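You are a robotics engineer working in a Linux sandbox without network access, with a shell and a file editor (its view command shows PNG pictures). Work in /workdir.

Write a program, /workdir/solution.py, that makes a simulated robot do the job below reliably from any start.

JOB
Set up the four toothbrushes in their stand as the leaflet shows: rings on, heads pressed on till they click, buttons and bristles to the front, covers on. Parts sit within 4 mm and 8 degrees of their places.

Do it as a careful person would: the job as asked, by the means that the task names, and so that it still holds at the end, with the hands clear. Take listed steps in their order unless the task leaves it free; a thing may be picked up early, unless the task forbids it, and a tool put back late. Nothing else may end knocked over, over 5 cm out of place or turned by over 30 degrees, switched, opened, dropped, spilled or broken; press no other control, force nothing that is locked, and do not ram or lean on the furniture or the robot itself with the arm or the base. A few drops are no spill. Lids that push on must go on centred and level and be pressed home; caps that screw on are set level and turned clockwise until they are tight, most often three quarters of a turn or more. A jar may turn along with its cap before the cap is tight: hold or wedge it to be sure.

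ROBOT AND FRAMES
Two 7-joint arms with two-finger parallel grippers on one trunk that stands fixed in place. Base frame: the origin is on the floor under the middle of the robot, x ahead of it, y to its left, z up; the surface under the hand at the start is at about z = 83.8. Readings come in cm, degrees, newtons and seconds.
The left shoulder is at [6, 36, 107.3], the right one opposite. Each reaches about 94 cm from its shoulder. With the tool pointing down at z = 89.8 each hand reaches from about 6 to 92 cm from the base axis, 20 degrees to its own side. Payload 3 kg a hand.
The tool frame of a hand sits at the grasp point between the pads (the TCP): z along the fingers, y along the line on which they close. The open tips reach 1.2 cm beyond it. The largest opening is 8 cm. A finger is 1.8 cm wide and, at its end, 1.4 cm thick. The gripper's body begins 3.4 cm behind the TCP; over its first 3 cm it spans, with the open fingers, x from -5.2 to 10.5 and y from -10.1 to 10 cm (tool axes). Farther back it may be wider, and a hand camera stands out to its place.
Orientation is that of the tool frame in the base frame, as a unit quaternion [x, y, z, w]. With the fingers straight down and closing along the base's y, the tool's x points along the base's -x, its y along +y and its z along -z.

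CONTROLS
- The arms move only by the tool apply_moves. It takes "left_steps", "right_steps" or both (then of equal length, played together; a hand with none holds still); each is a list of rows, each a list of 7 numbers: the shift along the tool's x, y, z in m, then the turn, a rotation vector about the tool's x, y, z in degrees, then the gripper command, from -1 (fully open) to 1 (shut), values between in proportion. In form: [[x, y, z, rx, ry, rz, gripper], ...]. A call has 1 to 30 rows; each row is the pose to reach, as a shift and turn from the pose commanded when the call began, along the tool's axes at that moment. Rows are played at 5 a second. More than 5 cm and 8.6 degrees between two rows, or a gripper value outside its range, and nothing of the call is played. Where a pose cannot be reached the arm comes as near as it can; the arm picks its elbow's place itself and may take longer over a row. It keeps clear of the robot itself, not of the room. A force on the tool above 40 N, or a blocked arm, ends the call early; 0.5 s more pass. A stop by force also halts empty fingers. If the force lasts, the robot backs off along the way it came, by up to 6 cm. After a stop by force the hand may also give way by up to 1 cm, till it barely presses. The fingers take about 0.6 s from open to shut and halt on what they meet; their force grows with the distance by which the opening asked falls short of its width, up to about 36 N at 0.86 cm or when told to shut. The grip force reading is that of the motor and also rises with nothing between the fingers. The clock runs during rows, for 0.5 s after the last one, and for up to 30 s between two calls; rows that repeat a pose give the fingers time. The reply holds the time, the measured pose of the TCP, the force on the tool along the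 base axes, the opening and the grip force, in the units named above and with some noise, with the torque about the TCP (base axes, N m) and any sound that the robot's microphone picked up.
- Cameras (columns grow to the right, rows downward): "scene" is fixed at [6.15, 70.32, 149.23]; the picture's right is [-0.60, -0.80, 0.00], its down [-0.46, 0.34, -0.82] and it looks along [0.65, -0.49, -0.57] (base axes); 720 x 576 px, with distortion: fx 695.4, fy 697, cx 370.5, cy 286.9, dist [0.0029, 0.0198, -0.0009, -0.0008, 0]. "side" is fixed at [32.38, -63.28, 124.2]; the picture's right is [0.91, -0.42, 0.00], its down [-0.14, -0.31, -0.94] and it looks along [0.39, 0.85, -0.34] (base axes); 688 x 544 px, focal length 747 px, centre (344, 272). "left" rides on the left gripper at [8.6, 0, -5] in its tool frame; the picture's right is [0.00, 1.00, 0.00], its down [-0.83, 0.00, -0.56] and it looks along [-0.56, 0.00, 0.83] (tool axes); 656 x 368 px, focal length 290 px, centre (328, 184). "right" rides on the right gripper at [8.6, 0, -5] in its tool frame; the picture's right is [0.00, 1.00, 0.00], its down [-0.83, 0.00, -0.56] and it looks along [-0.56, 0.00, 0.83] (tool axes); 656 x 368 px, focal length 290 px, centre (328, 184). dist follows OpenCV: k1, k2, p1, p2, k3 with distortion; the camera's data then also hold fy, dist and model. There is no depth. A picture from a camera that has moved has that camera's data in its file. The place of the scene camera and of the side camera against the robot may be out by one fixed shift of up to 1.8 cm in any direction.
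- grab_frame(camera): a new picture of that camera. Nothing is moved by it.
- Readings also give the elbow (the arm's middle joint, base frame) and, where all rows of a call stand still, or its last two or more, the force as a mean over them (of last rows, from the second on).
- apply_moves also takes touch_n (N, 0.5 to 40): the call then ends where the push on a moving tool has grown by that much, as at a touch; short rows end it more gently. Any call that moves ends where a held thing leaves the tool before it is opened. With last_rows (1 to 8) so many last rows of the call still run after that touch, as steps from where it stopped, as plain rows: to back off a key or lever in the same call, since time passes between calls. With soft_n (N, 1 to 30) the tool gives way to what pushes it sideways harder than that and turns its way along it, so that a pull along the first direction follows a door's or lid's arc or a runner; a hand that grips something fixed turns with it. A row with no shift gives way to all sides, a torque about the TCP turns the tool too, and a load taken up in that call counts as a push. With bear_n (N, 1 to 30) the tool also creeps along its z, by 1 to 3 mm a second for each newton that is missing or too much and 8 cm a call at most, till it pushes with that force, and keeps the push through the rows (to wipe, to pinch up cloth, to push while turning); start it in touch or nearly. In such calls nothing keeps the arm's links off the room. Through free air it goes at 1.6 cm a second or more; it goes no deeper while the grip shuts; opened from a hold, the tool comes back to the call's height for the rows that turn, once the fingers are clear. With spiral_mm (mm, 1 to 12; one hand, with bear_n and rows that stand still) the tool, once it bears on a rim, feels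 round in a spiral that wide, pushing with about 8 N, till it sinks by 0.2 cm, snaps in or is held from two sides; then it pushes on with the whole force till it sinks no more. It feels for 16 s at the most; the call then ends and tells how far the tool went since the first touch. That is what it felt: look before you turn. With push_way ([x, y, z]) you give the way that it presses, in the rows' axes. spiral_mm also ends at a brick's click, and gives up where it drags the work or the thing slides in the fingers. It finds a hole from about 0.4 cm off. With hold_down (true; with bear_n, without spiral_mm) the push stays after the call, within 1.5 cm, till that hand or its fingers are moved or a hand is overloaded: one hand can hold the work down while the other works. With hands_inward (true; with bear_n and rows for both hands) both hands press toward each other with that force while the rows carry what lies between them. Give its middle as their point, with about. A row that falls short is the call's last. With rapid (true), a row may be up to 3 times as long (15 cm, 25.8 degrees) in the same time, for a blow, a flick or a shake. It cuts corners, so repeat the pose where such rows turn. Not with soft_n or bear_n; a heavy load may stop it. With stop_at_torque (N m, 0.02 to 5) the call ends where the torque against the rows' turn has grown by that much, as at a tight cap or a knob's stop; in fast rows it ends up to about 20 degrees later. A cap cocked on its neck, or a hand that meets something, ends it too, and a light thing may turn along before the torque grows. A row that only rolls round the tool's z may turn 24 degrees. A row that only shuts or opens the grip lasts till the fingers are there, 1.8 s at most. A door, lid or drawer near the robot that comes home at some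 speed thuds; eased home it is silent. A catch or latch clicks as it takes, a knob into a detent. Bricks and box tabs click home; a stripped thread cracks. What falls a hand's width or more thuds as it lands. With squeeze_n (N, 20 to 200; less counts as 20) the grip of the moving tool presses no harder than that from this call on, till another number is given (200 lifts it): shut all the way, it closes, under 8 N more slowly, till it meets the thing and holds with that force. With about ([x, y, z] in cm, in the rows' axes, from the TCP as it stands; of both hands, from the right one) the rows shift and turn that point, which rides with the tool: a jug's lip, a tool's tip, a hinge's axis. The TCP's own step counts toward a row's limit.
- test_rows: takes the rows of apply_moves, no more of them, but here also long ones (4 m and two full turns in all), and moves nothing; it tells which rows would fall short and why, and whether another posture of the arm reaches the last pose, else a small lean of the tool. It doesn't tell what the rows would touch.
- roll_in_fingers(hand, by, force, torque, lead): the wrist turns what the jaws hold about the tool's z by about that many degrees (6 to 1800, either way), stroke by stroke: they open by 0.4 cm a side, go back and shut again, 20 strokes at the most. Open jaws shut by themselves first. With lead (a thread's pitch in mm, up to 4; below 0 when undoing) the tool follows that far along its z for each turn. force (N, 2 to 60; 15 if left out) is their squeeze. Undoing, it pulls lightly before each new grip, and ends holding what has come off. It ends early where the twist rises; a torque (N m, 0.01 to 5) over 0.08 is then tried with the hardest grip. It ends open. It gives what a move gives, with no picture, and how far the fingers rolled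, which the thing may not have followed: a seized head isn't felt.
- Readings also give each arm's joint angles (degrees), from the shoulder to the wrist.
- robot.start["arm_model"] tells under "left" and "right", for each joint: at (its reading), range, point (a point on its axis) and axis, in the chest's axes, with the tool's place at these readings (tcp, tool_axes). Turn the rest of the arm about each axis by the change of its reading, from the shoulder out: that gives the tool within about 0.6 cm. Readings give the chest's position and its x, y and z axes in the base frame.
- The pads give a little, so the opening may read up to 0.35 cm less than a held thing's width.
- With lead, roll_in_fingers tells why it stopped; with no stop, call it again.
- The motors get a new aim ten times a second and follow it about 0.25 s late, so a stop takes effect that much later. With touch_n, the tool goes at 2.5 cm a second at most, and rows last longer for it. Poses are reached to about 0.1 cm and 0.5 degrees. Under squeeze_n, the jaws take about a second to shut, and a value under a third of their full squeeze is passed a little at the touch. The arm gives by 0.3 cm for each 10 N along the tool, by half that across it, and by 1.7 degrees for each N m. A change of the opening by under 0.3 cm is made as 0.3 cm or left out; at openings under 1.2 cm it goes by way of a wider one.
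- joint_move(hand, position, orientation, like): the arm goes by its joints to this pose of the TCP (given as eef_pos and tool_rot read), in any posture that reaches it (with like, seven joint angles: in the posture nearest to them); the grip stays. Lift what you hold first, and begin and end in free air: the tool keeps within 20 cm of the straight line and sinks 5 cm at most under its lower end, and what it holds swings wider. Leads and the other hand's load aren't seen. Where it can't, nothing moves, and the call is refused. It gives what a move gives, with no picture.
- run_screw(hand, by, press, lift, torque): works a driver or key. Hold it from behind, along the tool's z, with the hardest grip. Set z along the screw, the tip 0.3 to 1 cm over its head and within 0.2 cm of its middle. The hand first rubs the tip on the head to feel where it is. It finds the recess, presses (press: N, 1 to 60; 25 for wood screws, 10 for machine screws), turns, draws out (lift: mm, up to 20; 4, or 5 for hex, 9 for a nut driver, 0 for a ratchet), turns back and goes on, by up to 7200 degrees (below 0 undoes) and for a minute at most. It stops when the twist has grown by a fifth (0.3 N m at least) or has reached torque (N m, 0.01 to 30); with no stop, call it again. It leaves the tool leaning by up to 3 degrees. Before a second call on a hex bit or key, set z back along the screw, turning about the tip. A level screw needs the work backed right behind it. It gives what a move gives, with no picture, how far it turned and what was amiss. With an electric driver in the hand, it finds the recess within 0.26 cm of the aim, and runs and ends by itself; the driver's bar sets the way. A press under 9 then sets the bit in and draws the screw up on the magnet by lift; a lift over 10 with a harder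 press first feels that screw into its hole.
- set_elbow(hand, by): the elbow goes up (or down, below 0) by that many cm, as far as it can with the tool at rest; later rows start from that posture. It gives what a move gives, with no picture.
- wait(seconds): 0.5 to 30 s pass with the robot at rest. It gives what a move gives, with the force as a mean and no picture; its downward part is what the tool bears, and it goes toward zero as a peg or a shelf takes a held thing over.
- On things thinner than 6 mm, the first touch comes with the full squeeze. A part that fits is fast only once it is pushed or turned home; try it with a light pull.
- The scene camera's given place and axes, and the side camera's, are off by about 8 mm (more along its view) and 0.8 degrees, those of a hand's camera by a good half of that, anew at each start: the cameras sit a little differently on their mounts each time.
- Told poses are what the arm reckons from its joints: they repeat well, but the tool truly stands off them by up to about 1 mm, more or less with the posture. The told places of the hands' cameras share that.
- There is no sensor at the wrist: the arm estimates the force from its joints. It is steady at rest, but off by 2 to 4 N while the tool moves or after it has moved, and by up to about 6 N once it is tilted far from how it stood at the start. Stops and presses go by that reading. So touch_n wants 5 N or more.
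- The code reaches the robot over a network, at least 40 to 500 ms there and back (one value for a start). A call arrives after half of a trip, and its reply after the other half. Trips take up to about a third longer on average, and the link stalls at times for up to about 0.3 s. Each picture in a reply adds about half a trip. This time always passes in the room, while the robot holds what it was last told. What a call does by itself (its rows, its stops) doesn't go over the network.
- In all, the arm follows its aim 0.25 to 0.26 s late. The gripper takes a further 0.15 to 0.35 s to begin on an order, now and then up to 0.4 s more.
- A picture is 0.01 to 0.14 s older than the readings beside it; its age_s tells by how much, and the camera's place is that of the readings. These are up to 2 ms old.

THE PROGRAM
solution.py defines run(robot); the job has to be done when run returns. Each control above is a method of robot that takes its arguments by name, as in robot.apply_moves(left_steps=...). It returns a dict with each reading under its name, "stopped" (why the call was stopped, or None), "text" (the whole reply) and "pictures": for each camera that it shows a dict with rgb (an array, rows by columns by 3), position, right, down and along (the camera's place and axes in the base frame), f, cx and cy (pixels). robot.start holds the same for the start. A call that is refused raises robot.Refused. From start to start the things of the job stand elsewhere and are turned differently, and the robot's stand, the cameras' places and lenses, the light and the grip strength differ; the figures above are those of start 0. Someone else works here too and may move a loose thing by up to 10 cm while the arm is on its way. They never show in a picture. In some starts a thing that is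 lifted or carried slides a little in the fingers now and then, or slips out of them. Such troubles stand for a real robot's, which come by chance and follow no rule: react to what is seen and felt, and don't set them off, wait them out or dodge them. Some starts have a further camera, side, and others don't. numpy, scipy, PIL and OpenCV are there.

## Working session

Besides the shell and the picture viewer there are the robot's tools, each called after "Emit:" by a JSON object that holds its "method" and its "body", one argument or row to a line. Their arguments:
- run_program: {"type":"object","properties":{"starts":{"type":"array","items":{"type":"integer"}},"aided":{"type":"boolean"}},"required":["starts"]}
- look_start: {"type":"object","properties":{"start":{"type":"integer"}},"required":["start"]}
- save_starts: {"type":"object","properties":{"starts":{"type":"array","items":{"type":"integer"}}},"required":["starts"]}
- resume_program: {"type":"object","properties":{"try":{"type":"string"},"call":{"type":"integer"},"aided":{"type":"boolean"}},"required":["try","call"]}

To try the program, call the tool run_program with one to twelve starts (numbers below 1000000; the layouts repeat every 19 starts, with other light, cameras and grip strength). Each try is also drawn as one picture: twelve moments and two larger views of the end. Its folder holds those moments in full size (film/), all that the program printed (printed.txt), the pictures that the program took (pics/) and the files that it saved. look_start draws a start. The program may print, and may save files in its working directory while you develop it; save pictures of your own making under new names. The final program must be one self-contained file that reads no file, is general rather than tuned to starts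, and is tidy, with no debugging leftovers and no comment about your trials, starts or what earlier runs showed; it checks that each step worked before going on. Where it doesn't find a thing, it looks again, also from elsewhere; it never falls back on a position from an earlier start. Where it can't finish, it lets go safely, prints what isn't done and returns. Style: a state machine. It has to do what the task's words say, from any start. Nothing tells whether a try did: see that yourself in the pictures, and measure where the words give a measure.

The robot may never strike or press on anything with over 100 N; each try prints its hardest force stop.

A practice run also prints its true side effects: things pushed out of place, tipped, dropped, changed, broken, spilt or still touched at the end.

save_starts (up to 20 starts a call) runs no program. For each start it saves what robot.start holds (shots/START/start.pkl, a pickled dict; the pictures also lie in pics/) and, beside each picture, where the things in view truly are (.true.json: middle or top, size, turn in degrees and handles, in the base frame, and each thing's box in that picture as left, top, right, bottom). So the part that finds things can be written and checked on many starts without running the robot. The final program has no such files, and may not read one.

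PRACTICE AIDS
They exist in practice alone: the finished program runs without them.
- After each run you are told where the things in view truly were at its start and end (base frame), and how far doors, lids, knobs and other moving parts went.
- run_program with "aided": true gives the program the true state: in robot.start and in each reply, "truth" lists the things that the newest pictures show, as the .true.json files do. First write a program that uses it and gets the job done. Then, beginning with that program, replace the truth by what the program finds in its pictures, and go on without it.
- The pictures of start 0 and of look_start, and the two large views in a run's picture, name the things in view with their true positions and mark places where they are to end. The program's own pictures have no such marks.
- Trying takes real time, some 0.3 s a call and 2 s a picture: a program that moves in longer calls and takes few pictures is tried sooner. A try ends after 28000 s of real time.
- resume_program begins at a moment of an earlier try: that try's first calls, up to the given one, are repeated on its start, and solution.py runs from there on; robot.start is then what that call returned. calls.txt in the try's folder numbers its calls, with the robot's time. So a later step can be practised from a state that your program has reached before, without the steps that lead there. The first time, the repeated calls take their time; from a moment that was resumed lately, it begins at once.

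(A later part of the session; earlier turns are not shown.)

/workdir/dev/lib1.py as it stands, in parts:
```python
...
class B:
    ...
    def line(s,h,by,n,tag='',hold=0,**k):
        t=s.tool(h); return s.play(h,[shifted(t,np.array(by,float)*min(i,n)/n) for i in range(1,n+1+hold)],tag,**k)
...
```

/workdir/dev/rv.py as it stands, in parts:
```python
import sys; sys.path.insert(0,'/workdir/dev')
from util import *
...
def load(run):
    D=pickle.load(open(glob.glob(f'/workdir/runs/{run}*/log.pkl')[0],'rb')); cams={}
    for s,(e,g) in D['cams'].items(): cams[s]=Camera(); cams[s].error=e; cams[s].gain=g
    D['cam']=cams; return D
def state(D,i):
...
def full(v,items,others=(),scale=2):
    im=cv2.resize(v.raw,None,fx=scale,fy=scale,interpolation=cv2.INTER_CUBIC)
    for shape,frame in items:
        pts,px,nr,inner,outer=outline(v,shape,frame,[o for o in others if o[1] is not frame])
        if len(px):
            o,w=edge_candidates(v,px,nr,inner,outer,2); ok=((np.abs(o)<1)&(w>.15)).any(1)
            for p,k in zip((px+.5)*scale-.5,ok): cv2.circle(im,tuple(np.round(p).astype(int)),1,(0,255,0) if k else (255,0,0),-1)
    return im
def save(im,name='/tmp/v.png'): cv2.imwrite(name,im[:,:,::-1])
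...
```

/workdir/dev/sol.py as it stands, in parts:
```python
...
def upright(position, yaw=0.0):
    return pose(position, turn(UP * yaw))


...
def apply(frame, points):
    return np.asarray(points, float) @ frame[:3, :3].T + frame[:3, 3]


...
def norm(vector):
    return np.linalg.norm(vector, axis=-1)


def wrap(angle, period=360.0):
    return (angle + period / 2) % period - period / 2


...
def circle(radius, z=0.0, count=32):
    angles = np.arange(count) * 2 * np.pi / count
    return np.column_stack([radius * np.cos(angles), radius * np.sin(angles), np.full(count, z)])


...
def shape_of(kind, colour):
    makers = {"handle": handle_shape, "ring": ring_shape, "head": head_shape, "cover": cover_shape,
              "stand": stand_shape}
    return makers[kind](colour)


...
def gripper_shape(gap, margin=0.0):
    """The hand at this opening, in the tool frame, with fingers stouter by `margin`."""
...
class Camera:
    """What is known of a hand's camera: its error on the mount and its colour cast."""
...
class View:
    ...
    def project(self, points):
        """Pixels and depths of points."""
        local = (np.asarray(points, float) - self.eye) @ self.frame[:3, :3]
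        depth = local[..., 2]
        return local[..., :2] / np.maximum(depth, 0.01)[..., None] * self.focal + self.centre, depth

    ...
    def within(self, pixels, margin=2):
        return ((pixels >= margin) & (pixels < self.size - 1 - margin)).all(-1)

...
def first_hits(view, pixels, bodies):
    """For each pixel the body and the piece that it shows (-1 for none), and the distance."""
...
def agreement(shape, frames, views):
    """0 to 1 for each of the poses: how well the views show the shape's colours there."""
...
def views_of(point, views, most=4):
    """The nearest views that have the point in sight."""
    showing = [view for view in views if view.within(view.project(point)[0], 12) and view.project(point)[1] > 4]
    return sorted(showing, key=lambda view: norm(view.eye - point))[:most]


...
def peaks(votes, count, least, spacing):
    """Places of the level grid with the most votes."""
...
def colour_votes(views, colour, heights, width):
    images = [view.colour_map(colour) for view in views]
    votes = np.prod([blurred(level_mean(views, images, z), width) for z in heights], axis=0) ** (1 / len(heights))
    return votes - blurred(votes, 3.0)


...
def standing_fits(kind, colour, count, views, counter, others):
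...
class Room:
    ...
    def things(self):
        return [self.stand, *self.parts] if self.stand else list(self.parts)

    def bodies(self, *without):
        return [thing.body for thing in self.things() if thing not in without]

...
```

```bash
cd /workdir && cut -c1-230 runs/020_start2/dev.txt | grep -v "^    sight_fitted.*err \[" | head -90
```

```text
  survey
    take_stock #11 missing [] st[81.8 15.8 83.8]190 ha[85.3 40.8 84.6]181 ha[85.4 54.  84.6]179 ha[85.3 34.2 84.6]180 ha[85.3 47.4 84.6]180 ri[76.4 47.5 84.6]16 ri[74.8 32.9 84.6]11 ri[76.4 54.1 84.6]359 ri[76.3 40.9 84.6]358 he[ 
== call 27 t=56 cpu=34 purple handle at [85.34 47.4  84.65] -> 3  left side 0 pitch 30 cost 1.9
    sight_loose #12 purple handle d [ 0.1  -0.   -0.04] -1 err [ 0.02 -0.11  0.06] -1 lean 0.2/0
      play t=99.2 {'touch_n': 6} n=18 at [85.41 47.37 96.62] left [ 0.01 -0.02 -0.03] F [0.1 0.4 0.5] gap 4.4 heard '' 
    sight_held #13 purple handle s 0.74/308 d [-0.1  -0.06 -0.15] [ 0.2   1.05 -0.58] err [ 0.12 -0.09  0.03] -0 lean 1.1/1
      play t=121.0 {'touch_n': 6} n=12 at [82.99  8.52 96.87] left [ 0.05 -0.01  0.42] F [0.6 0.4 1.9] gap 2.42 heard '' row 12 (left hand): TOUCH
== call 44 t=124 cpu=36 pink handle at [85.33 34.17 84.63] -> 2  left side 0 pitch 30 cost 2.5
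    sight_loose #15 pink handle d [ 0.02 -0.01 -0.01] -1 err [ 0.03 -0.12  0.07] -1 lean 0.2/0
      play t=133.1 {'touch_n': 6} n=18 at [85.33 34.17 96.64] left [ 0.01 -0.02 -0.02] F [0.  0.5 1.1] gap 4.42 heard '' 
    sight_held #16 pink handle s 0.72/301 d [-0.01  0.07 -0.02] [0.83 0.41 1.07] err [ 0.08 -0.11 -0.04] 0 lean 1.2/1
      play t=148.1 {'touch_n': 6} n=12 at [82.1  13.44 96.76] left [ 0.   -0.02  0.41] F [-1.2  0.9  3.1] gap 2.44 heard '' row 12 (left hand): TOUCH
== call 58 t=151 cpu=36 black handle at [85.42 53.99 84.63] -> 1  left side 0 pitch 30 cost 2.6
    sight_loose #18 black handle d [ 0.06 -0.01 -0.04] 0 err [ 0.07 -0.12  0.04] -0 lean 0.1/0
      play t=161.4 {'touch_n': 6} n=18 at [85.54 54.04 96.69] left [0.08 0.05 0.06] F [ 1.6 -1.2  2.5] gap 4.44 heard '' 
    sight_held #19 black handle s 0.67/307 d [-0.13 -0.08 -0.01] [ 0.07  0.73 -0.12] err [ 0.06 -0.09  0.03] -0 lean 1.1/1
      play t=181.4 {'touch_n': 6} n=12 at [81.32 18.51 96.81] left [0.   0.11 0.44] F [-0.1  1.2  5.7] gap 2.43 heard '' 
== call 73 t=186 cpu=37 teal handle at [85.29 40.79 84.63] -> 0  left side 0 pitch 20 cost 2.3
    sight_loose #21 teal handle d [ 0.05 -0.02 -0.04] -1 err [-0.05 -0.11  0.04] -1 lean 0.1/0
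      play t=194.3 {'touch_n': 6} n=18 at [85.33 40.81 96.52] left [-0.02  0.01 -0.04] F [-0.7 -1.9  1.4] gap 4.43 heard '' 
    sight_held #22 teal handle s 0.67/267 d [ 0.03  0.1  -0.06] [0.84 1.11 0.24] err [ 0.22 -0.13 -0.08] 0 lean 1.2/1
      play t=207.6 {'touch_n': 6} n=12 at [80.35 23.28 96.61] left [ 0.07 -0.01  0.37] F [ 1.3 -0.5  6.3] gap 2.44 heard '' 
== call 87 t=212 cpu=39 orange ring at [76.35 40.85 84.6 ] -> 3  left side 0 pitch 20 cost 2.4
    sight_loose #24 orange ring d [ 0.01  0.   -0.  ] 0 err [-0.04 -0.14 -0.04] 0 lean 0.1/0
      play t=222.6 {'touch_n': 6} n=13 at [76.36 40.8  86.13] left [ 0.   -0.05  0.01] F [0.3 1.3 2.3] gap 3.84 heard '' 
    sight_held #25 orange ring s 0.70/96 d [ 0.16 -0.21 -0.03] [-0.15  0.1   0.  ] err [ 0.11 -0.17 -0.09] -0 lean 0.2/0
      play t=243.6 {'touch_n': 6} n=11 at [82.92  8.56 98.29] left [ 0.02 -0.    0.08] F [-0.9 -0.5 -0.1] gap 2.38 heard '' 
== call 103 t=246 cpu=42 red ring at [74.78 32.91 84.63] -> 1  left side 0 pitch 10 cost 2.4
    sight_loose #27 red ring d [ 0.02 -0.06 -0.  ] 0 err [ 0.   -0.15 -0.01] 0 lean 0.1/0
      play t=258.3 {'touch_n': 6} n=13 at [74.81 32.83 86.04] left [ 0.01 -0.02 -0.01] F [0.3 0.2 2.5] gap 3.78 heard '' 
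    sight_held #28 red ring s 0.94/100 d [-0.1  -0.13 -0.  ] [-0.66 -0.04  0.  ] err [-0.05 -0.18 -0.05] 0 lean 0.7/0
      play t=274.5 {'touch_n': 6} n=11 at [81.44 18.38 98.13] left [ 0.03 -0.02  0.09] F [ 0.6 -2.   2.6] gap 2.34 heard '' 
== call 117 t=277 cpu=43 green ring at [76.43 54.07 84.64] -> 2  left side 0 pitch 20 cost 1.8
    sight_loose #30 green ring d [ 0.01 -0.07 -0.01] 0 err [ 0.04 -0.1  -0.01] 0 lean 0.1/0
      play t=288.8 {'touch_n': 6} n=14 at [76.51 54.03 86.15] left [ 0.07  0.03 -0.  ] F [ 0.  -0.2  1.9] gap 3.84 heard '' 
      play t=300.6 {} n=30 at [79.55 32.97 97.46] left [-2.76 19.62 -5.05] F [-0.1 -1.3  0.8] gap 0.0 heard 'thud' row 5 (left hand): the held thing left the tool
  !! carry Setback('the green ring slipped out of the fingers')
  recover
  survey
    take_stock #42 missing [] st[81.8 15.8 83.8]190 ri[76.4 47.4 84.6]351 ri[79.3 34.7 84.6]2 he[ 81.1 -15.9  84.6]146 he[81.8 -2.7 84.7]178 he[81.5 -9.3 84.6]221 he[ 80.7 -22.5  84.6]180 co[72.7 -2.2 84.6]86 co[ 71.7 -22.   84.6]
  inspect
== call 159 t=391 cpu=92 green ring at [79.29 34.69 84.6 ] -> 2  left side 0 pitch 25 cost 2.2
    sight_loose #44 green ring d [ 0.05 -0.02 -0.  ] -0 err [ 0.04 -0.12 -0.05] -0 lean 0.2/0
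      play t=402.5 {'touch_n': 6} n=13 at [79.31 34.63 86.09] left [-0.03 -0.04 -0.06] F [-0.5  0.3  1.4] gap 3.8 heard '' 
    sight_held #45 green ring s 0.61/79 d [ 0.09 -0.05 -0.08] [ 2.49  2.89 -0.  ] err [ 0.19 -0.14 -0.15] 0 lean 4.2/0
      play t=420.8 {'touch_n': 6} n=11 at [82.04 13.44 98.24] left [0.03 0.02 0.03] F [ 0.3 -1.3  1.6] gap 2.38 heard '' 
== call 174 t=424 cpu=94 yellow ring at [76.38 47.39 84.61] -> 0  left side 0 pitch 10 cost 1.2
    sight_loose #47 yellow ring d [ 0.02 -0.02  0.  ] -0 err [-0.   -0.13 -0.02] 0 lean 0.2/0
      play t=433.5 {'touch_n': 6} n=13 at [76.36 47.37 86.  ] left [-0.04  0.01 -0.04] F [ 0.4 -1.2  0.7] gap 3.78 heard '' 
    sight_held #48 yellow ring s 0.87/102 d [-0.07 -0.13  0.04] [-0.2  -0.33 -0.  ] err [-0.1  -0.11  0.07] 0 lean 0.5/1
      play t=451.1 {'touch_n': 6} n=11 at [80.45 23.31 98.09] left [-0.06 -0.01  0.11] F [-0.2 -1.   5.3] gap 2.35 heard '' 
== call 188 t=454 cpu=99 head at [ 81.08 -15.88  84.59] -> 1 [73.72  8.78 83.8 ] right side -10 pitch 20 cost 12.8
    sight_loose #50 head d [ 0.1  -0.06 -0.01] 1 err [ 0.19 -0.24 -0.02] -0 lean 0.2/0
      play t=475.5 {'touch_n': 6} n=17 at [ 81.2  -15.97  89.1 ] left [ 0.   -0.03  0.03] F [ 0.7 -0.8  1.7] gap 3.39 heard '' 
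    sight_held #51 head s 0.86/81 d [-0.05 -0.    0.04] [ 0.   -0.16  0.08] err [ 0.28 -0.02 -0.03] -1 lean 0.1/0
  put_down
      play t=492.6 {'touch_n': 5} n=6 at [73.82  8.85 88.29] left [0.04 0.07 0.51] F [ 1.3 -1.1  0. ] gap 0.72 heard '' row 6 (right hand): TOUCH
== call 203 t=496 cpu=106 head at [81.45 -9.29 84.61] -> 3 [70.56  3.97 83.8 ] right side 0 pitch 20 cost 11.7
    sight_loose #52 head d [ 0.05  0.11 -0.03] -3 err [ 0.2   0.03 -0.03] 0 lean 0.1/0
      play t=510.4 {'touch_n': 6} n=17 at [81.49 -9.17 89.05] left [-0.01 -0.01 -0.01] F [ 0.1 -2.8  0.5] gap 3.41 heard '' 
      play t=519.3 {} n=28 at [70.57  3.76 90.22] left [ 0.01 -0.21  0.35] F [ 2.5 -1.3  0.2] gap 0.0 heard '' row 25 (right hand): the held thing left the tool
  !! carry Setback('the head slipped out of the fingers')
  recover
      play t=521.0 {} n=3 at [70.52  3.76 90.23] left [-0.05  0.    0.01] F [ 3.9 -1.   0.3] gap 3.0 heard 'thud' 
  survey
    take_stock #64 missing ['head'] st[81.8 15.8 83.8]190 he[81.8 -2.7 84.6]175 he[73.7  8.7 83.8]210 he[ 80.8 -22.5  84.6]172 co[ 72.1 -15.4  84.6]87 co[72.8 -2.2 84.6]86 co[72.4 -8.8 84.6]87 co[ 71.7 -22.   84.6]86
    take_stock #76 missing ['head', 'cover'] st[81.8 15.8 83.8]190 he[ 80.7 -22.4  84.6]177 he[81.9 -2.7 84.6]174 he[73.6  8.7 83.8]211 co[72.8 -2.2 84.6]85 co[72.4 -8.8 84.6]87 co[ 72.1 -15.4  84.6]87
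  inspect
== call 271 t=693 cpu=216 head at [ 80.75 -22.45  84.62] -> 2 [70.56  3.97 83.8 ] right side 0 pitch 10 cost 10.5
    sight_loose #78 head d [ 0.05  0.03 -0.04] -0 
      play t=716.0 {'touch_n': 6} n=17 at [ 80.78 -22.37  89.05] left [-0.    0.04 -0.04] F [ 1.4  0.1 -1.1] gap 3.39 heard '' 
    sight_held #79 head s 0.86/72 d [ 0.1   0.05 -0.11] [-0.13 -0.58 -0.19] 
  put_down
      play t=732.2 {'touch_n': 5} n=6 at [70.49  3.99 88.29] left [-0.01  0.08  0.42] F [ 0.7 -1.1 -1. ] gap 0.72 heard '' row 6 (right hand): TOUCH
== call 286 t=735 cpu=218 head at [81.85 -2.69 84.59] -> 2  left side 10 pitch 30 cost 4.1
    sight_loose #80 head d [-0.07 -0.04 -0.01] 3 err [ 0.19 -0.13 -0.02] 0 lean 0.2/0
      play t=758.9 {'touch_n': 6} n=17 at [81.76 -2.7  89.04] left [-0.03  0.03  0.  ] F [-0.7 -2.8  3.7] gap 3.39 heard '' 
      play t=766.3 {} n=29 at [ 81.98   3.37 100.79] left [-0.19 -9.74 -4.06] F [ 0.1 -0.6  1.1] gap 0.0 heard 'thud' row 16 (left hand): the held thing left the tool
  !! carry Setback('the head slipped out of the fingers')
  recover
  survey
    take_stock #92 missing ['head', 'head'] st[81.8 15.8 83.8]190 he[73.6  8.7 83.8]214 he[70.4  4.  83.8]212 co[ 72.1 -15.4  84.6]86 co[72.8 -2.2 84.6]85 co[72.4 -8.8 84.6]88 co[ 71.7 -22.   84.6]85
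    take_stock #104 missing ['head', 'head', 'cover'] st[81.8 15.8 83.8]190 he[70.4  4.  83.8]213 he[73.6  8.8 83.8]218 co[72.5 -8.8 84.6]87 co[ 72.1 -15.4  84.6]87 co[73.4 -2.3 84.6]355
  inspect
== call 356 t=937 cpu=325 head at [73.58  8.84 83.84] -> 1  left side 0 pitch 20 cost 1.6
    sight_loose #106 head d [-0.01 -0.12 -0.01] -7 err [ 0.05 -0.07  0.03] 0 lean 0.3/0
      play t=947.2 {'touch_n': 6} n=17 at [73.54  8.7  88.36] left [-0.01 -0.03  0.04] F [-0.4  0.   3.6] gap 3.42 heard '' 
    sight_held #107 head s 0.73/82 d [ 0.14 -0.11 -0.04] [-0.81 -0.61 -0.45] err [ 0.06 -0.02  0.01] -0 lean 1.2/0
      play t=960.7 {'touch_n': 7} n=9 at [ 81.27  18.33 102.69] left [ 0.   -0.03  0.67] F [-1.6 -0.9  1.2] gap 0.72 heard '' row 9 (left hand): TOUCH
      play t=964.6 {'touch_n': 30} n=17 at [ 81.38  18.25 102.07] left [ 0.11 -0.11  1.85] F [-3.3 -0.8 28.5] gap 0.72 heard 'snap' 
```

```bash
cd /workdir && cut -c1-230 runs/020_start7/dev.txt | head -40
```

```text
  survey
    take_stock #11 missing ['red ring', 'orange ring'] st[74.5  5.2 83.8]183 ha[71.7 30.4 84.6]184 ha[70.5 43.5 84.5]187 ha[72.3 23.7 84.6]183 ha[71.1 36.9 84.6]184 ri[62.1 36.1 84.6]346 ri[61.5 42.6 84.6]29 he[ 72.1 -26.8  84.6]1
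    take_stock #23 missing ['orange ring'] st[74.7  5.3 83.8]183 ha[71.7 30.3 84.5]185 ha[70.5 43.5 84.5]186 ha[72.3 23.7 84.6]182 ha[71.1 36.9 84.5]185 ri[62.1 36.1 84.6]356 ri[63.3 22.9 84.6]21 ri[61.5 42.6 84.6]34 he[ 72.1 -26.
== call 54 t=137 cpu=67 pink handle at [72.29 23.7  84.58] -> 2  left side 0 pitch 10 cost 1.8
    sight_loose #24 pink handle d [ 0.04  0.04 -0.01] 3 err [-0.18 -0.15  0.02] -0 lean 0.2/0
      play t=174.5 {'touch_n': 6} n=18 at [72.28 23.8  96.37] left [-0.02  0.04 -0.08] F [-0.6  0.3  1.5] gap 4.41 heard '' 
    sight_held #25 pink handle s 0.77/263 d [ 0.   -0.06 -0.14] [0.05 1.07 0.33] err [-0.01 -0.13 -0.12] 0 lean 0.9/0
    sight_fitted #25 stand s 0.89/348 own 0.82 b 0.00 d [-0.1  -0.15 -0.09] -0 err [-0.13 -0.08 -0.09] 0 lean 0.1/0
      play t=188.7 {'touch_n': 6} n=12 at [74.51  2.68 96.47] left [ 0.04 -0.01  0.32] F [1.  1.2 1.4] gap 2.46 heard '' row 12 (left hand): TOUCH
    sight_fitted #26 pink handle s 0.83/202 own 0.81 b 0.96 d [ 0.03  0.03 -0.1 ] 0 err [-0.07 -0.07 -0.05] 0 lean 0.1/0
== call 68 t=192 cpu=68 purple handle at [71.13 36.88 84.53] -> 3  left side 0 pitch 25 cost 2.6
    sight_loose #27 purple handle d [ 0.05  0.08 -0.01] 1 err [-0.04 -0.06 -0.03] 1 lean 0.2/0
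      play t=201.9 {'touch_n': 6} n=17 at [71.14 36.93 96.6 ] left [-0.01  0.01  0.08] F [1.5 0.1 1.3] gap 4.44 heard '' 
      play t=208.7 {} n=29 at [66.72 36.87 99.46] left [-1.03 16.26  1.58] F [1.7 0.6 0.7] gap 0.0 heard '' row 12 (left hand): the held thing left the tool
  !! carry Setback('the purple handle slipped out of the fingers')
  recover
      play t=210.5 {} n=3 at [66.73 36.86 99.47] left [ 0.01 -0.01  0.01] F [1.7 0.5 0.7] gap 3.39 heard 'thud, thud, thud, thud' 
  survey
    take_stock #39 missing ['purple handle', 'red ring', 'orange ring'] st[74.5  5.2 83.8]183 ha[71.7 30.3 84.6]185 ha[70.5 43.5 84.5]187 ri[62.1 36.1 84.6]340 ri[61.5 42.6 84.6]359 he[ 72.2 -33.4  84.6]181 he[ 72.1 -26.8  84.6]14
    take_stock #51 missing ['purple handle', 'orange ring'] st[74.5  5.2 83.8]183 ha[71.7 30.3 84.5]186 ha[70.5 43.5 84.5]187 ri[62.1 36.1 84.6]11 ri[63.3 22.9 84.6]352 ri[61.5 42.6 84.6]30 he[ 72.1 -26.8  84.6]151 he[ 72.1 -20.2 
  inspect
    sight_fitted #52 stand s 0.93/280 own 0.89 b 0.00 d [ 0.16  0.06 -0.01] -0 err [-0.02  0.06 -0.01] -0 lean 0.0/0
    sight_fitted #52 pink handle s 0.99/122 own 1.00 b 1.00 d [ 0.01  0.06 -0.02] 1 err [0.03 0.08 0.03] 1 lean 0.2/0
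== call 132 t=350 cpu=113 black handle at [70.51 43.47 84.53] -> 1  left side 0 pitch 10 cost 1.6
    sight_loose #53 black handle d [-0.    0.02 -0.01] -1 err [-0.12 -0.12 -0.02] 0 lean 0.2/0
      play t=367.2 {'touch_n': 6} n=18 at [70.49 43.42 96.4 ] left [ 0.02 -0.05 -0.  ] F [-0.5  2.3  2. ] gap 4.41 heard '' 
      play t=370.6 {} n=5 at [70.5  43.41 99.28] left [ 0.01  0.   -0.03] F [ 0.9  0.7 -1.6] gap 0.45 heard '' row 5 (left hand): the held thing left the tool
  !! grasp Setback('the black handle slid in the fingers')
  recover
  regain
    sight_held #54 black handle s 0.76/241 d [-0.09  0.14 -2.97] [ 0.96  0.71 -0.05] err [-0.08 -0.08 -0.21] 0 lean 1.0/1
    sight_held #55 black handle s 0.80/241 d [-0.08 -0.19 -0.  ] [-0.91 -0.02 -4.31] err [-0.11 -0.08 -0.11] -1 lean 0.9/1
    sight_fitted #55 stand s 0.88/294 own 0.82 b 0.00 d [-0.13 -0.12 -0.1 ] 0 err [-0.15 -0.07 -0.1 ] 0 lean 0.1/0
      play t=392.2 {'touch_n': 6} n=12 at [74.46  7.73 99.4 ] left [0.06 0.04 0.35] F [1.3 1.5 1. ] gap 0.45 heard '' row 12 (left hand): TOUCH
    sight_fitted #56 black handle s 0.71/166 own 0.48 b 1.00 d [ 0.06  0.02 -0.06] -0 err [-0.14 -0.06 -0.01] -0 lean 0.1/0
  survey
    take_stock #68 missing ['purple handle', 'red ring', 'orange ring'] st[74.6  5.2 83.8]183 ha[71.7 30.3 84.6]184 ri[62.1 36.1 84.6]9 ri[61.5 42.6 84.6]17 he[ 72.1 -33.4  84.6]181 he[ 72.1 -26.8  84.6]150 he[ 72.1 -20.2  84.6]22
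    take_stock #80 missing ['purple handle'] st[74.6  5.2 83.8]183 ha[71.7 30.3 84.6]185 ri[62.1 36.1 84.6]359 ri[63.3 22.9 84.6]23 ri[61.5 42.6 84.6]27 ri[62.7 29.5 84.6]337 he[ 72.1 -26.8  84.6]151 he[ 72.2 -33.4  84.6]181 he[ 7
  inspect
    sight_fitted #81 stand s 0.90/241 own 0.88 b 0.00 d [ 0.12  0.05 -0.  ] -0 err [-0.02  0.05 -0.  ] -0 lean 0.0/0
```

```bash
cd /workdir && for d in runs/01[4-9]* runs/020*; do echo "$d carries $(grep -c '^== call' $d/dev.txt) slips $(grep -c 'left the tool' $d/dev.txt) $(tail -1 $d/dev.txt | cut -c1-60)"; done; grep -h "left the tool" runs/01[4-9]*/dev.txt runs/020*/dev.txt | cut -c1-200
```

```text
runs/014_start0 carries 0 slips 0 end t=110 cpu=35 pics=14 setbacks=1
runs/014_start1 carries 0 slips 0 end t=106 cpu=33 pics=14 setbacks=1
runs/014_start9 carries 0 slips 0 end t=102 cpu=33 pics=13 setbacks=1
runs/015_start0 carries 7 slips 0 end t=270 cpu=41 pics=33 setbacks=1
runs/015_start1 carries 16 slips 0 end t=586 cpu=47 pics=62 setbacks=0
runs/015_start9 carries 1 slips 0 end t=98 cpu=31 pics=13 setbacks=1
runs/016_start10 carries 17 slips 0 end t=673 cpu=57 pics=63 setbacks=0
runs/016_start11 carries 16 slips 0 end t=575 cpu=51 pics=61 setbacks=0
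runs/016_start12 carries 4 slips 2 end t=201 cpu=35 pics=22 setbacks=1
runs/016_start18 carries 6 slips 0 end t=266 cpu=38 pics=32 setbacks=1
runs/016_start2 carries 4 slips 1 end t=462 cpu=119 pics=69 setbacks=4
runs/016_start3 carries 16 slips 0 end t=633 cpu=50 pics=60 setbacks=0
runs/016_start4 carries 16 slips 0 end t=618 cpu=50 pics=60 setbacks=0
runs/016_start5 carries 2 slips 2 end t=145 cpu=33 pics=16 setbacks=1
runs/016_start6 carries 16 slips 0 end t=576 cpu=56 pics=56 setbacks=1
runs/016_start7 carries 16 slips 0 end t=669 cpu=75 pics=73 setbacks=0
runs/016_start8 carries 17 slips 0 end t=634 cpu=58 pics=62 setbacks=0
runs/016_start9 carries 16 slips 0 end t=594 cpu=50 pics=60 setbacks=0
runs/017_start2 carries  slips  
runs/018_start6 carries 1 slips 0 end t=576 cpu=2 pics=1 setbacks=1
runs/019_start7 carries 0 slips 0 30 4.2 0.2 0 off [-0.02  0.03  0.04] gap 0.72 yaw -113.0 tur
runs/020_start13 carries 16 slips 0 end t=719 cpu=61 pics=61 setbacks=0
runs/020_start18 carries 22 slips 0 end t=1291 cpu=240 pics=130 setbacks=4
runs/020_start2 carries 17 slips 3 end t=1405 cpu=540 pics=169 setbacks=5
runs/020_start7 carries 13 slips 2 end t=1308 cpu=345 pics=163 setbacks=4
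      play t=193.6 {} n=3 at [76.42 50.13 99.56] left [ 0.   -0.01 -0.06] F [0.2 0.  0.3] gap 1.46 heard '' row 3 (left hand): the held thing left the tool
  !! grasp Setback("the left arm didn't get through: stopped in row 3 (left hand): the held thing left the tool; the commanded pose is now the measured one")
      play t=177.2 {} n=12 at [ 79.72  24.72 102.19] left [0.52 1.75 2.07] F [ 0.9 -1.4  0.3] gap 0.0 heard '' row 9 (left hand): the held thing left the tool
      play t=138.9 {} n=3 at [77.12 51.56 99.68] left [-0.01  0.05 -0.04] F [-1.4 -0.5 -0.2] gap 0.42 heard '' row 3 (left hand): the held thing left the tool
  !! grasp Setback("the left arm didn't get through: stopped in row 3 (left hand): the held thing left the tool; the commanded pose is now the measured one")
      play t=300.6 {} n=30 at [79.55 32.97 97.46] left [-2.76 19.62 -5.05] F [-0.1 -1.3  0.8] gap 0.0 heard 'thud' row 5 (left hand): the held thing left the tool
      play t=519.3 {} n=28 at [70.57  3.76 90.22] left [ 0.01 -0.21  0.35] F [ 2.5 -1.3  0.2] gap 0.0 heard '' row 25 (right hand): the held thing left the tool
      play t=766.3 {} n=29 at [ 81.98   3.37 100.79] left [-0.19 -9.74 -4.06] F [ 0.1 -0.6  1.1] gap 0.0 heard 'thud' row 16 (left hand): the held thing left the tool
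      play t=208.7 {} n=29 at [66.72 36.87 99.46] left [-1.03 16.26  1.58] F [1.7 0.6 0.7] gap 0.0 heard '' row 12 (left hand): the held thing left the tool
      play t=370.6 {} n=5 at [70.5  43.41 99.28] left [ 0.01  0.   -0.03] F [ 0.9  0.7 -1.6] gap 0.45 heard '' row 5 (left hand): the held thing left the toolgrep: runs/017_start2/dev.txt: No such file or directory
grep: runs/017_start2/dev.txt: No such file or directory
tail: cannot open 'runs/017_start2/dev.txt' for reading: No such file or directory
```

```bash
cd /workdir && cut -c1-200 runs/020_start18/dev.txt | awk '/!!/{for(i=NR-7;i<NR;i++)print a[i%8]; print; c=9; next} {a[NR%8]=$0} c>0{print; c--}' | head -90
```

```text
    take_stock #11 missing [] st[83.3  5.8 83.8]188 ha[82.1 30.7 84.6]176 ha[82.9 43.9 84.6]177 ha[81.8 24.1 84.5]175 ha[82.5 37.4 84.6]177 ri[73.5 37.8 84.6]12 ri[72.8 24.6 84.6]4 ri[73.9 44.4 84.6]3
== call 27 t=60 cpu=32 purple handle at [82.53 37.36 84.63] -> 3  left side -60 pitch 30 cost 7.7
    sight_loose #12 purple handle d [ 0.02 -0.08 -0.01] 0 err [ 0.05 -0.22  0.07] 0 lean 0.1/0
      play t=103.4 {'touch_n': 6} n=17 at [82.58 37.22 96.68] left [ 0.04 -0.06  0.02] F [-2.2 -1.  -2.3] gap 4.41 heard '' 
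    sight_held #13 purple handle s 0.81/226 d [-0.12  0.08  0.  ] [ 0.72 -0.02  0.03] err [ 0.02 -0.25  0.01] 1 lean 0.4/0
    sight_fitted #13 stand s 0.00/0 own 0.00 b 0.00 d [0. 0. 0.] 0 err [-0.02 -0.19  0.  ] -0 lean 0.0/0
    sight_fitted #13 stand s 0.00/0 own 0.00 b 0.00 d [0. 0. 0.] 0 err [-0.02 -0.19  0.  ] -0 lean 0.0/0
  !! align Setback('the stand is no longer where it was')
  recover
  regain
    sight_held #14 purple handle s 0.82/226 d [0. 0. 0.] [-0.02 -0.07  0.02] err [ 0.01 -0.25  0.01] 1 lean 0.3/0
    sight_held #15 purple handle s 0.86/226 d [ 0.02 -0.01  0.01] [-0.19 -0.19  0.01] err [ 0.02 -0.22  0.04] 1 lean 0.1/0
    sight_fitted #15 stand s 0.00/0 own 0.00 b 0.00 d [0. 0. 0.] 0 err [-0.02 -0.19  0.  ] -0 lean 0.0/0
    sight_fitted #15 stand s 0.69/16 own 0.00 b 0.00 d [-0.04 -0.02  0.01] -1 err [-0.07 -0.21  0.01] -1 lean 0.0/0
      play t=130.7 {'touch_n': 6} n=12 at [84.34 -1.68 96.8 ] left [ 0.04 -0.05  0.44] F [-1.8 -0.3  3.3] gap 2.43 heard '' 
    sight_fitted #16 purple handle s 0.86/235 own 0.94 b 0.81 d [ 0.11 -0.06  0.04] 0 err [ 0.05 -0.22  0.09] 1 lean 0.0/0
  survey
    sight_fitted #60 purple handle s 0.95/127 own 0.93 b 1.00 d [-0.03  0.1  -0.05] 0 err [ 0.03 -0.14 -0.  ] 0 lean 0.4/0
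      play t=606.1 {'touch_n': 7} n=9 at [ 84.15  -1.61 102.51] left [0.01 0.   0.56] F [-1.5 -0.9  1.2] gap 0.68 heard '' row 9 (right hand): TOUCH
      play t=610.0 {'touch_n': 30} n=16 at [ 84.18  -1.58 101.95] left [0.04 0.03 1.8 ] F [-0.7 -1.6 22.1] gap 0.68 heard 'snap' 
      play t=614.1 {} n=4 at [ 84.16  -1.66 106.02] left [ 0.02 -0.05 -1.73] F [ 0.3 -0.1  0. ] gap 2.96 heard '' 
    sight_fitted #61 head s 0.87/166 own 0.96 b 0.00 d [ 0.16  0.04 -0.1 ] 0 err [ 0.15 -0.13 -0.1 ] 1 lean 0.2/1
== call 244 t=615 cpu=84 head at [70.55 -7.22 83.8 ] -> 1  left side -22 pitch 30 cost 3.3
    sight_loose #62 head None
  !! approach Setback('the head is no longer where it was')
  recover
  survey
    take_stock #74 missing [] st[83.3  5.8 83.8]188 he[73.8  7.1 83.8]208 he[70.5 -7.2 83.8]256 co[ 75.2 -24.4  84.6]90 co[ 75.3 -17.8  84.6]88 co[ 75.4 -11.2  84.6]89 co[ 74.  -29.4  84.6]353
  inspect
    sight_fitted #75 stand s 0.80/192 own 0.78 b 0.00 d [-0.07 -0.05 -0.05] -0 err [-0.09 -0.23 -0.05] -0 lean 0.0/0
    sight_fitted #75 purple handle s 0.99/75 own 0.98 b 1.00 d [0.16 0.07 0.02] 1 err [-0.13 -0.18  0.07] 1 lean 0.1/0
    sight_fitted #75 pink handle s 0.99/73 own 0.98 b 1.00 d [0.04 0.04 0.03] -0 err [-0.01 -0.23  0.08] -0 lean 0.1/0
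    sight_fitted #75 black handle s 0.91/100 own 0.85 b 1.00 d [ 0.06  0.06 -0.05] -1 err [-0.03 -0.22  0.  ] -1 lean 0.2/0
    sight_fitted #75 teal handle s 0.97/103 own 0.94 b 1.00 d [-0.02  0.02 -0.05] -2 err [-0.03 -0.16 -0.  ] -1 lean 0.1/0
    sight_fitted #75 head s 0.88/97 own 1.00 b 0.00 d [ 0.02  0.02 -0.02] -2 err [ 0.07 -0.17 -0.02] -0 lean 0.1/1
== call 280 t=722 cpu=131 head at [70.49 -7.23 83.77] -> 1  left side -35 pitch 25 cost 4.8
    sight_loose #76 head d [0.03 0.11 0.01] 1 
      play t=745.4 {'touch_n': 6} n=17 at [70.46 -7.15 88.31] left [-0.05 -0.02  0.06] F [ 1.6 -4.  -0.2] gap 3.42 heard '' 
    sight_held #77 head s 0.54/90 d [-0.19  0.    0.1 ] [-0.45  1.06  0.3 ] 
    sight_fitted #77 black handle s 0.72/172 own 0.49 b 1.00 d [ 0.12  0.09 -0.02] -0 err [ 0.03 -0.2   0.03] 0 lean 0.2/0
      play t=764.3 {'touch_n': 7} n=9 at [ 83.08   8.2  104.31] left [-0.03 -0.06  2.4 ] F [-2.1 -1.4 -1.7] gap 0.68 heard '' row 5 (left hand): TOUCH
  !! fit_head Setback("the head didn't go onto its shaft")
  recover
  regain
    sight_held #78 head s 0.91/85 d [ 0.25 -0.2  -0.2 ] [-0.34 -1.08  1.03] 
    sight_held #79 head s 0.92/84 d [ 0.17 -0.07 -0.09] [ 0.   -0.71 -0.7 ] 
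    sight_fitted #79 black handle s 0.76/165 own 0.62 b 0.96 d [ 0.06  0.05 -0.  ] 1 err [ 0.03 -0.18  0.05] 1 lean 0.3/0
      play t=770.3 {'touch_n': 7} n=9 at [ 82.85   8.5  103.48] left [0.03 0.01 1.27] F [ 1.1 -1.9 -2.6] gap 0.68 heard '' row 7 (left hand): TOUCH
      play t=775.2 {'touch_n': 30} n=21 at [ 82.82   8.54 102.2 ] left [-0.    0.05  1.79] F [-3.2 -1.8 19.3] gap 0.65 heard 'snap' 
      play t=778.6 {} n=4 at [ 82.76   8.36 106.32] left [-0.06 -0.13 -1.69] F [-2.  -2.8 -2.7] gap 2.96 heard '' 
    sight_fitted #80 head s 0.93/180 own 0.98 b 0.00 d [ 0.02  0.05 -0.02] -10 
      play t=1067.0 {'touch_n': 6} n=13 at [ 75.36 -24.3   87.08] left [ 0.02 -0.06  0.03] F [ 0.2 -1.5  2.2] gap 3.84 heard '' 
    sight_held #107 cover s 0.95/97 d [ 0.07 -0.02  0.01] [ 0.59 -0.08  1.99] err [-0.03 -0.12 -0.09] 1 lean 0.6/1
    sight_fitted #107 head s 0.89/161 own 0.96 b 0.00 d [ 0.04 -0.   -0.09] -2 err [ 0.07 -0.13 -0.1 ] -0 lean 0.4/0
      play t=1087.4 {'touch_n': 6} n=9 at [ 83.98  -1.63 104.93] left [-0.02 -0.03  0.07] F [-0.3  0.1  1.7] gap 2.2 heard '' 
    sight_fitted #108 cover s 0.91/100 own 0.91 b 0.00 d [ 0.02 -0.01 -0.11] -1 err [ 0.09 -0.07 -0.16] 1 lean 0.2/0
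== call 430 t=1090 cpu=190 cover at [75.34 -2.42 83.8 ] -> 1  left side 0 pitch 25 cost 2.1
    sight_loose #109 cover None
  !! approach Setback('the cover is no longer where it was')
  recover
  survey
    take_stock #121 missing [] st[83.3  5.8 83.8]188 co[69.9  1.  83.7]328 co[73.8  4.  83.8]28
  inspect
    sight_fitted #122 stand s 0.79/203 own 0.78 b 0.00 d [-0.08 -0.01 -0.06] -0 err [-0.11 -0.19 -0.06] -0 lean 0.0/0
    sight_fitted #122 purple handle s 0.99/75 own 0.98 b 1.00 d [0.16 0.07 0.01] 1 err [-0.14 -0.14  0.06] 1 lean 0.0/0
    sight_fitted #122 pink handle s 0.99/74 own 0.98 b 1.00 d [0.02 0.03 0.03] -0 err [-0.05 -0.19  0.08] -0 lean 0.1/0
    sight_fitted #122 black handle s 0.82/74 own 0.76 b 1.00 d [-0.05 -0.07 -0.03] -4 err [-0.08 -0.11  0.02] -0 lean 0.2/0
    sight_fitted #122 teal handle s 0.95/75 own 0.94 b 1.00 d [-0.07  0.07 -0.01] -1 err [-0.06 -0.17  0.04] -1 lean 0.0/0
```

```bash
cd /workdir && export OMP_NUM_THREADS=1
python3 dev/rv.py 020_start7 1 2 3 4
```

```text
(no output)
```

View /tmp/v.png

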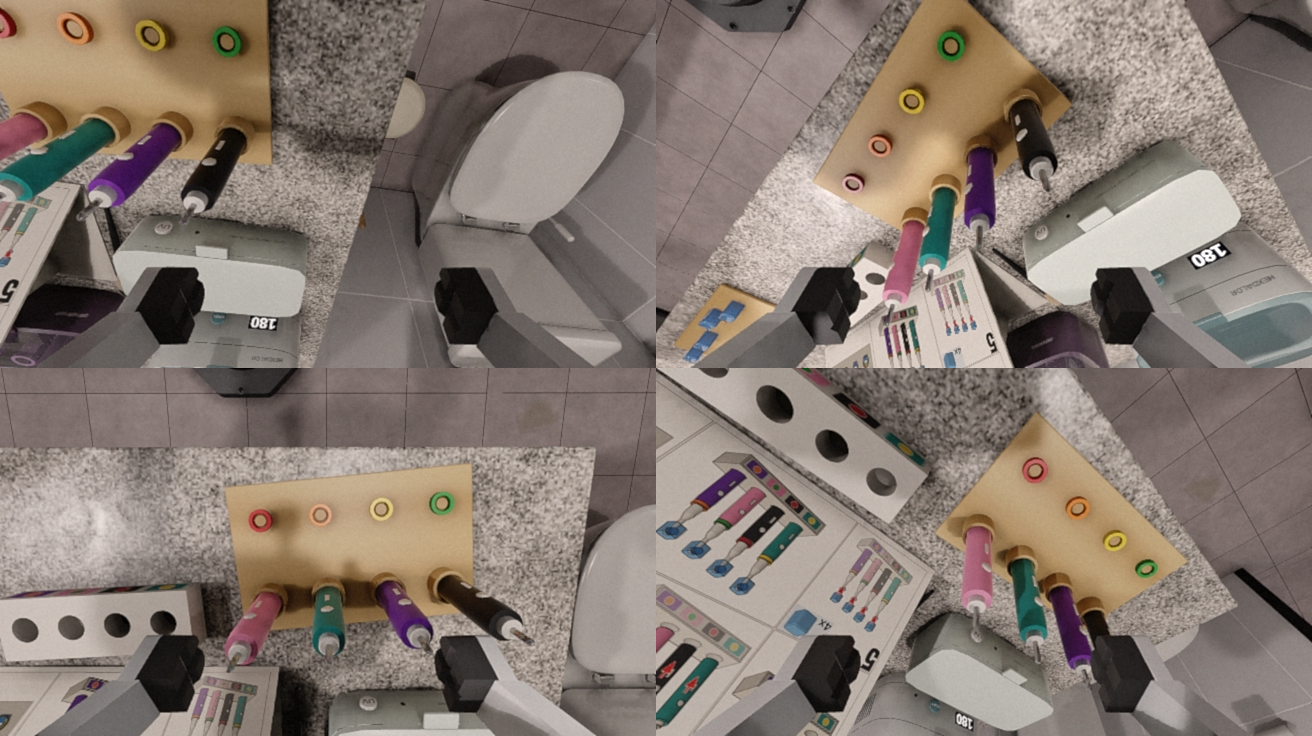

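```bash
cd /workdir && export OMP_NUM_THREADS=1 && cat > /tmp/rg.py <<'E'
import sys; sys.path.insert(0,'/workdir/dev')
from rv import *
D=load('020_start7'); V=[state(D,i)[2] for i in range(12)]; R=state(D,24)[0]
B=[t.body for t in R.things() if t.kind in('stand','handle')]
ims=[]
for col,pl in (('orange',(62.9,29.6)),('red',(63.5,23.0))):
    sh=shape_of('ring',col); F=upright((*pl,84.6))
    print(col,'peaks',peaks(colour_votes(V,col,[84.8],0.9),6,0.03,2.0), colour_votes(V,col,[84.8],0.9).max())
    for f in standing_fits('ring',col,1,V,83.8,B): print('  ',f.frame[:3,3],round(f.support,2),round(f.score,2))
    row=[]
    for v in views_of(F[:3,3],V,6):
        px=v.project(apply(F,circle(1.05,0.72,8)))[0].round().astype(int); rgb=v.rgb[px[:,1],px[:,0]]
        hsv=cv2.cvtColor(rgb[None],cv2.COLOR_RGB2HSV)[0]
        print('   view',V.index(v),'agree',agreement(sh,F[None],[v]).round(2),'hsv',np.median(wrap(hsv[:,0])).round(),np.median(hsv[:,1:],0).round(2),'raw',np.median(v.raw[px[:,1],px[:,0]],0))
        c=v.project(F[:3,3])[0].astype(int); pad=np.pad(v.raw,((30,30),(30,30),(0,0)))
        row.append(cv2.resize(pad[c[1]+5:c[1]+55,c[0]+5:c[0]+55],None,fx=4,fy=4,interpolation=cv2.INTER_CUBIC))
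    while len(row)<6: row.append(row[0]*0)
    ims.append(np.hstack(row))
save(np.vstack(ims))
E
python3 /tmp/rg.py
```

```text
orange peaks [array([70.5 , 37.25]), array([71.5 , 24.25]), array([72.25, 29.  ]), array([62.75, 30.  ]), array([71.5, 35.5]), array([70.5 , 42.75])] 0.23322254
   [70.482 36.875 84.579] 0.54 0.22
   [71.665 23.774 84.618] 0.5 0.2
   [72.375 29.35  84.584] 0.27 0.07
   [62.75  29.531 84.606] 0.53 0.25
   [70.5   36.819 84.548] 0.53 0.23
   [69.839 43.573 84.586] 0.34 0.12
   view 3 agree [0.28] hsv 27.0 [0.35 0.66] raw [188.  143.  108.5]
   view 4 agree [0.6] hsv 32.0 [0.61 0.69] raw [197.5 132.5  67. ]
   view 2 agree [0.48] hsv 20.0 [0.42 0.62] raw [177.  118.5  89.5]
   view 1 agree [0.5] hsv 27.0 [0.45 0.67] raw [190.5 136.5  92.5]
   view 0 agree [0.44] hsv 23.0 [0.39 0.65] raw [186.  135.5 101. ]
   view 8 agree [0.64] hsv 26.0 [0.67 0.54] raw [155.   90.5  44.5]
red peaks [array([63.25, 23.25]), array([71.25,  7.5 ]), array([72.75, 23.75]), array([84.75,  8.  ]), array([63.5 , 21.25]), array([93.25,  8.5 ])] 0.16671798
   [63.337 22.907 84.63 ] 0.65 0.22
   [71.25  7.5  83.8 ] 0.0 0.0
   [72.75 23.75 84.6 ] 0.0 0.0
   [84.75  8.   83.8 ] 0.0 0.0
   view 4 agree [0.44] hsv -3.0 [0.45 0.64] raw [182.   93.5  91. ]
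   view 3 agree [0.56] hsv -2.0 [0.57 0.6 ] raw [170.5  71.5  67.5]
   view 2 agree [0.3] hsv -13.0 [0.16 0.69] raw [198.  154.5 148.5]
   view 0 agree [0.45] hsv -4.0 [0.4  0.57] raw [163.  93.  88.]
   view 8 agree [0.52] hsv 3.0 [0.78 0.37] raw [107.   26.5  21. ]
```

View /tmp/v.png

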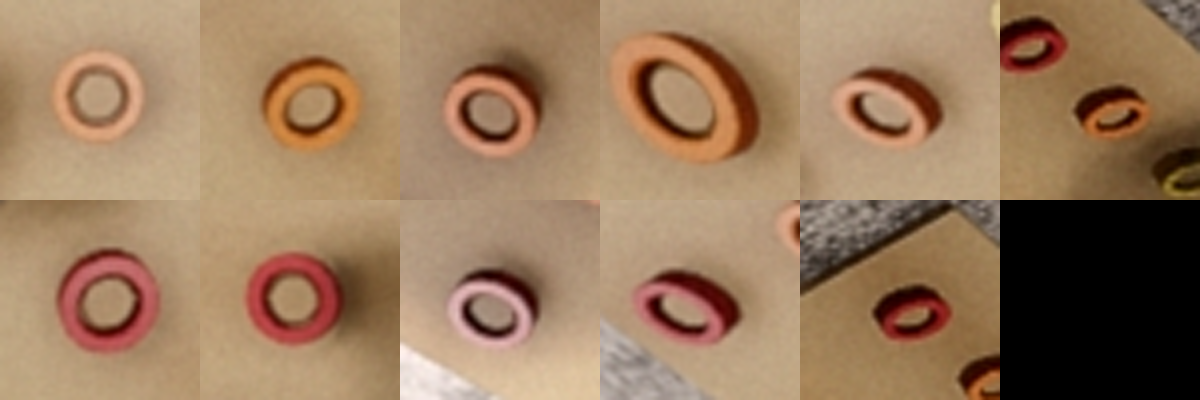

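```bash
cd /workdir && export OMP_NUM_THREADS=1 && cat > dev/pix.py <<'E'
import sys; sys.path.insert(0,'/workdir/dev')
from rv import *
out={}
for f in sorted(glob.glob('/workdir/runs/01[56]*/log.pkl')+glob.glob('/workdir/runs/02*/log.pkl')):
    run=f.split('/')[-2]; D=load(run+'/..'[:0]) if 0 else None
    D=pickle.load(open(f,'rb')); cams={}
    for s,(e,g) in D['cams'].items(): cams[s]=Camera(); cams[s].error=e; cams[s].gain=g
    D['cam']=cams
    k=next((i for i,l in enumerate(D['log']) if l['state']=='approach'),None)
    if k is None: continue
    R=state(D,k)[0]; B=R.bodies()
    for i in range(k):
        v=state(D,i)[2]
        def add(name,pts,me=None):
            px,d=v.project(pts); ok=v.within(px)&(d>4)&(d<45)
            if not ok.any(): return
            px=px[ok]; pts=pts[ok]; b,p,dist=first_hits(v,px,B+[(gripper_shape(v.gap,.3),v.tool)])
            ok=dist>norm(pts-v.eye)-0.3; px=px[ok].round().astype(int)
            out.setdefault(name,[]).append(np.column_stack([v.rgb[px[:,1],px[:,0]],np.full(len(px),int(run.split('start')[1]))]))
        for t in R.parts:
            if t.kind=='ring':
                add(t.colour,apply(t.frame,circle(1.04,0.72,10))); add('tray',apply(t.frame,circle(2.4,0,10)))
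            if t.kind=='handle':
                add('socket',apply(t.frame,np.vstack([circle(1.8,1,6),circle(2.4,0,6)]))); add(t.colour,apply(t.frame,np.vstack([circle(1.33,3.5,8),circle(1.33,10.5,8)])))
            if t.kind=='cover': add('blue',apply(t.frame,np.vstack([circle(.7,2.5,6),circle(1.14,1.2,4)])))
out={k:np.vstack(v) for k,v in out.items()}; pickle.dump(out,open('/workdir/dev/pix.pkl','wb'))
E
python3 dev/pix.py && cat > /tmp/pl.py <<'E'
import pickle,cv2,numpy as np
P=pickle.load(open('/workdir/dev/pix.pkl','rb'))
cols={'tray':(150,150,150),'socket':(60,60,60),'orange':(255,128,0),'red':(255,0,0),'yellow':(200,200,0),'pink':(255,0,255),'green':(0,160,0)}
ims=[np.full((600,700,3),255,np.uint8) for _ in range(2)]
for k,c in cols.items():
    a=P[k]; a=a[np.random.permutation(len(a))[:5000]]; hsv=cv2.cvtColor(a[None,:,:3].astype(np.float32),cv2.COLOR_RGB2HSV)[0]; h=(hsv[:,0]+180)%360-180
    for (hh,s,v) in zip(h,hsv[:,1],hsv[:,2]):
        cv2.circle(ims[int(v>0.5)],(int((hh+50)*5),int(600-s*600)),1,c,-1)
for im in ims:
    for h in range(-40,90,10): cv2.line(im,((h+50)*5,0),((h+50)*5,600),(200,200,255),1); cv2.putText(im,str(h),((h+50)*5,595),0,.4,(0,0,0))
    for s in range(1,10): cv2.line(im,(0,600-60*s),(700,600-60*s),(200,200,255),1); cv2.putText(im,str(s/10),(0,600-60*s),0,.4,(0,0,0))
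cv2.imwrite('/tmp/v.png',np.hstack(ims)[:,:,::-1])
E
python3 /tmp/pl.py
```

```text
(no output)
```

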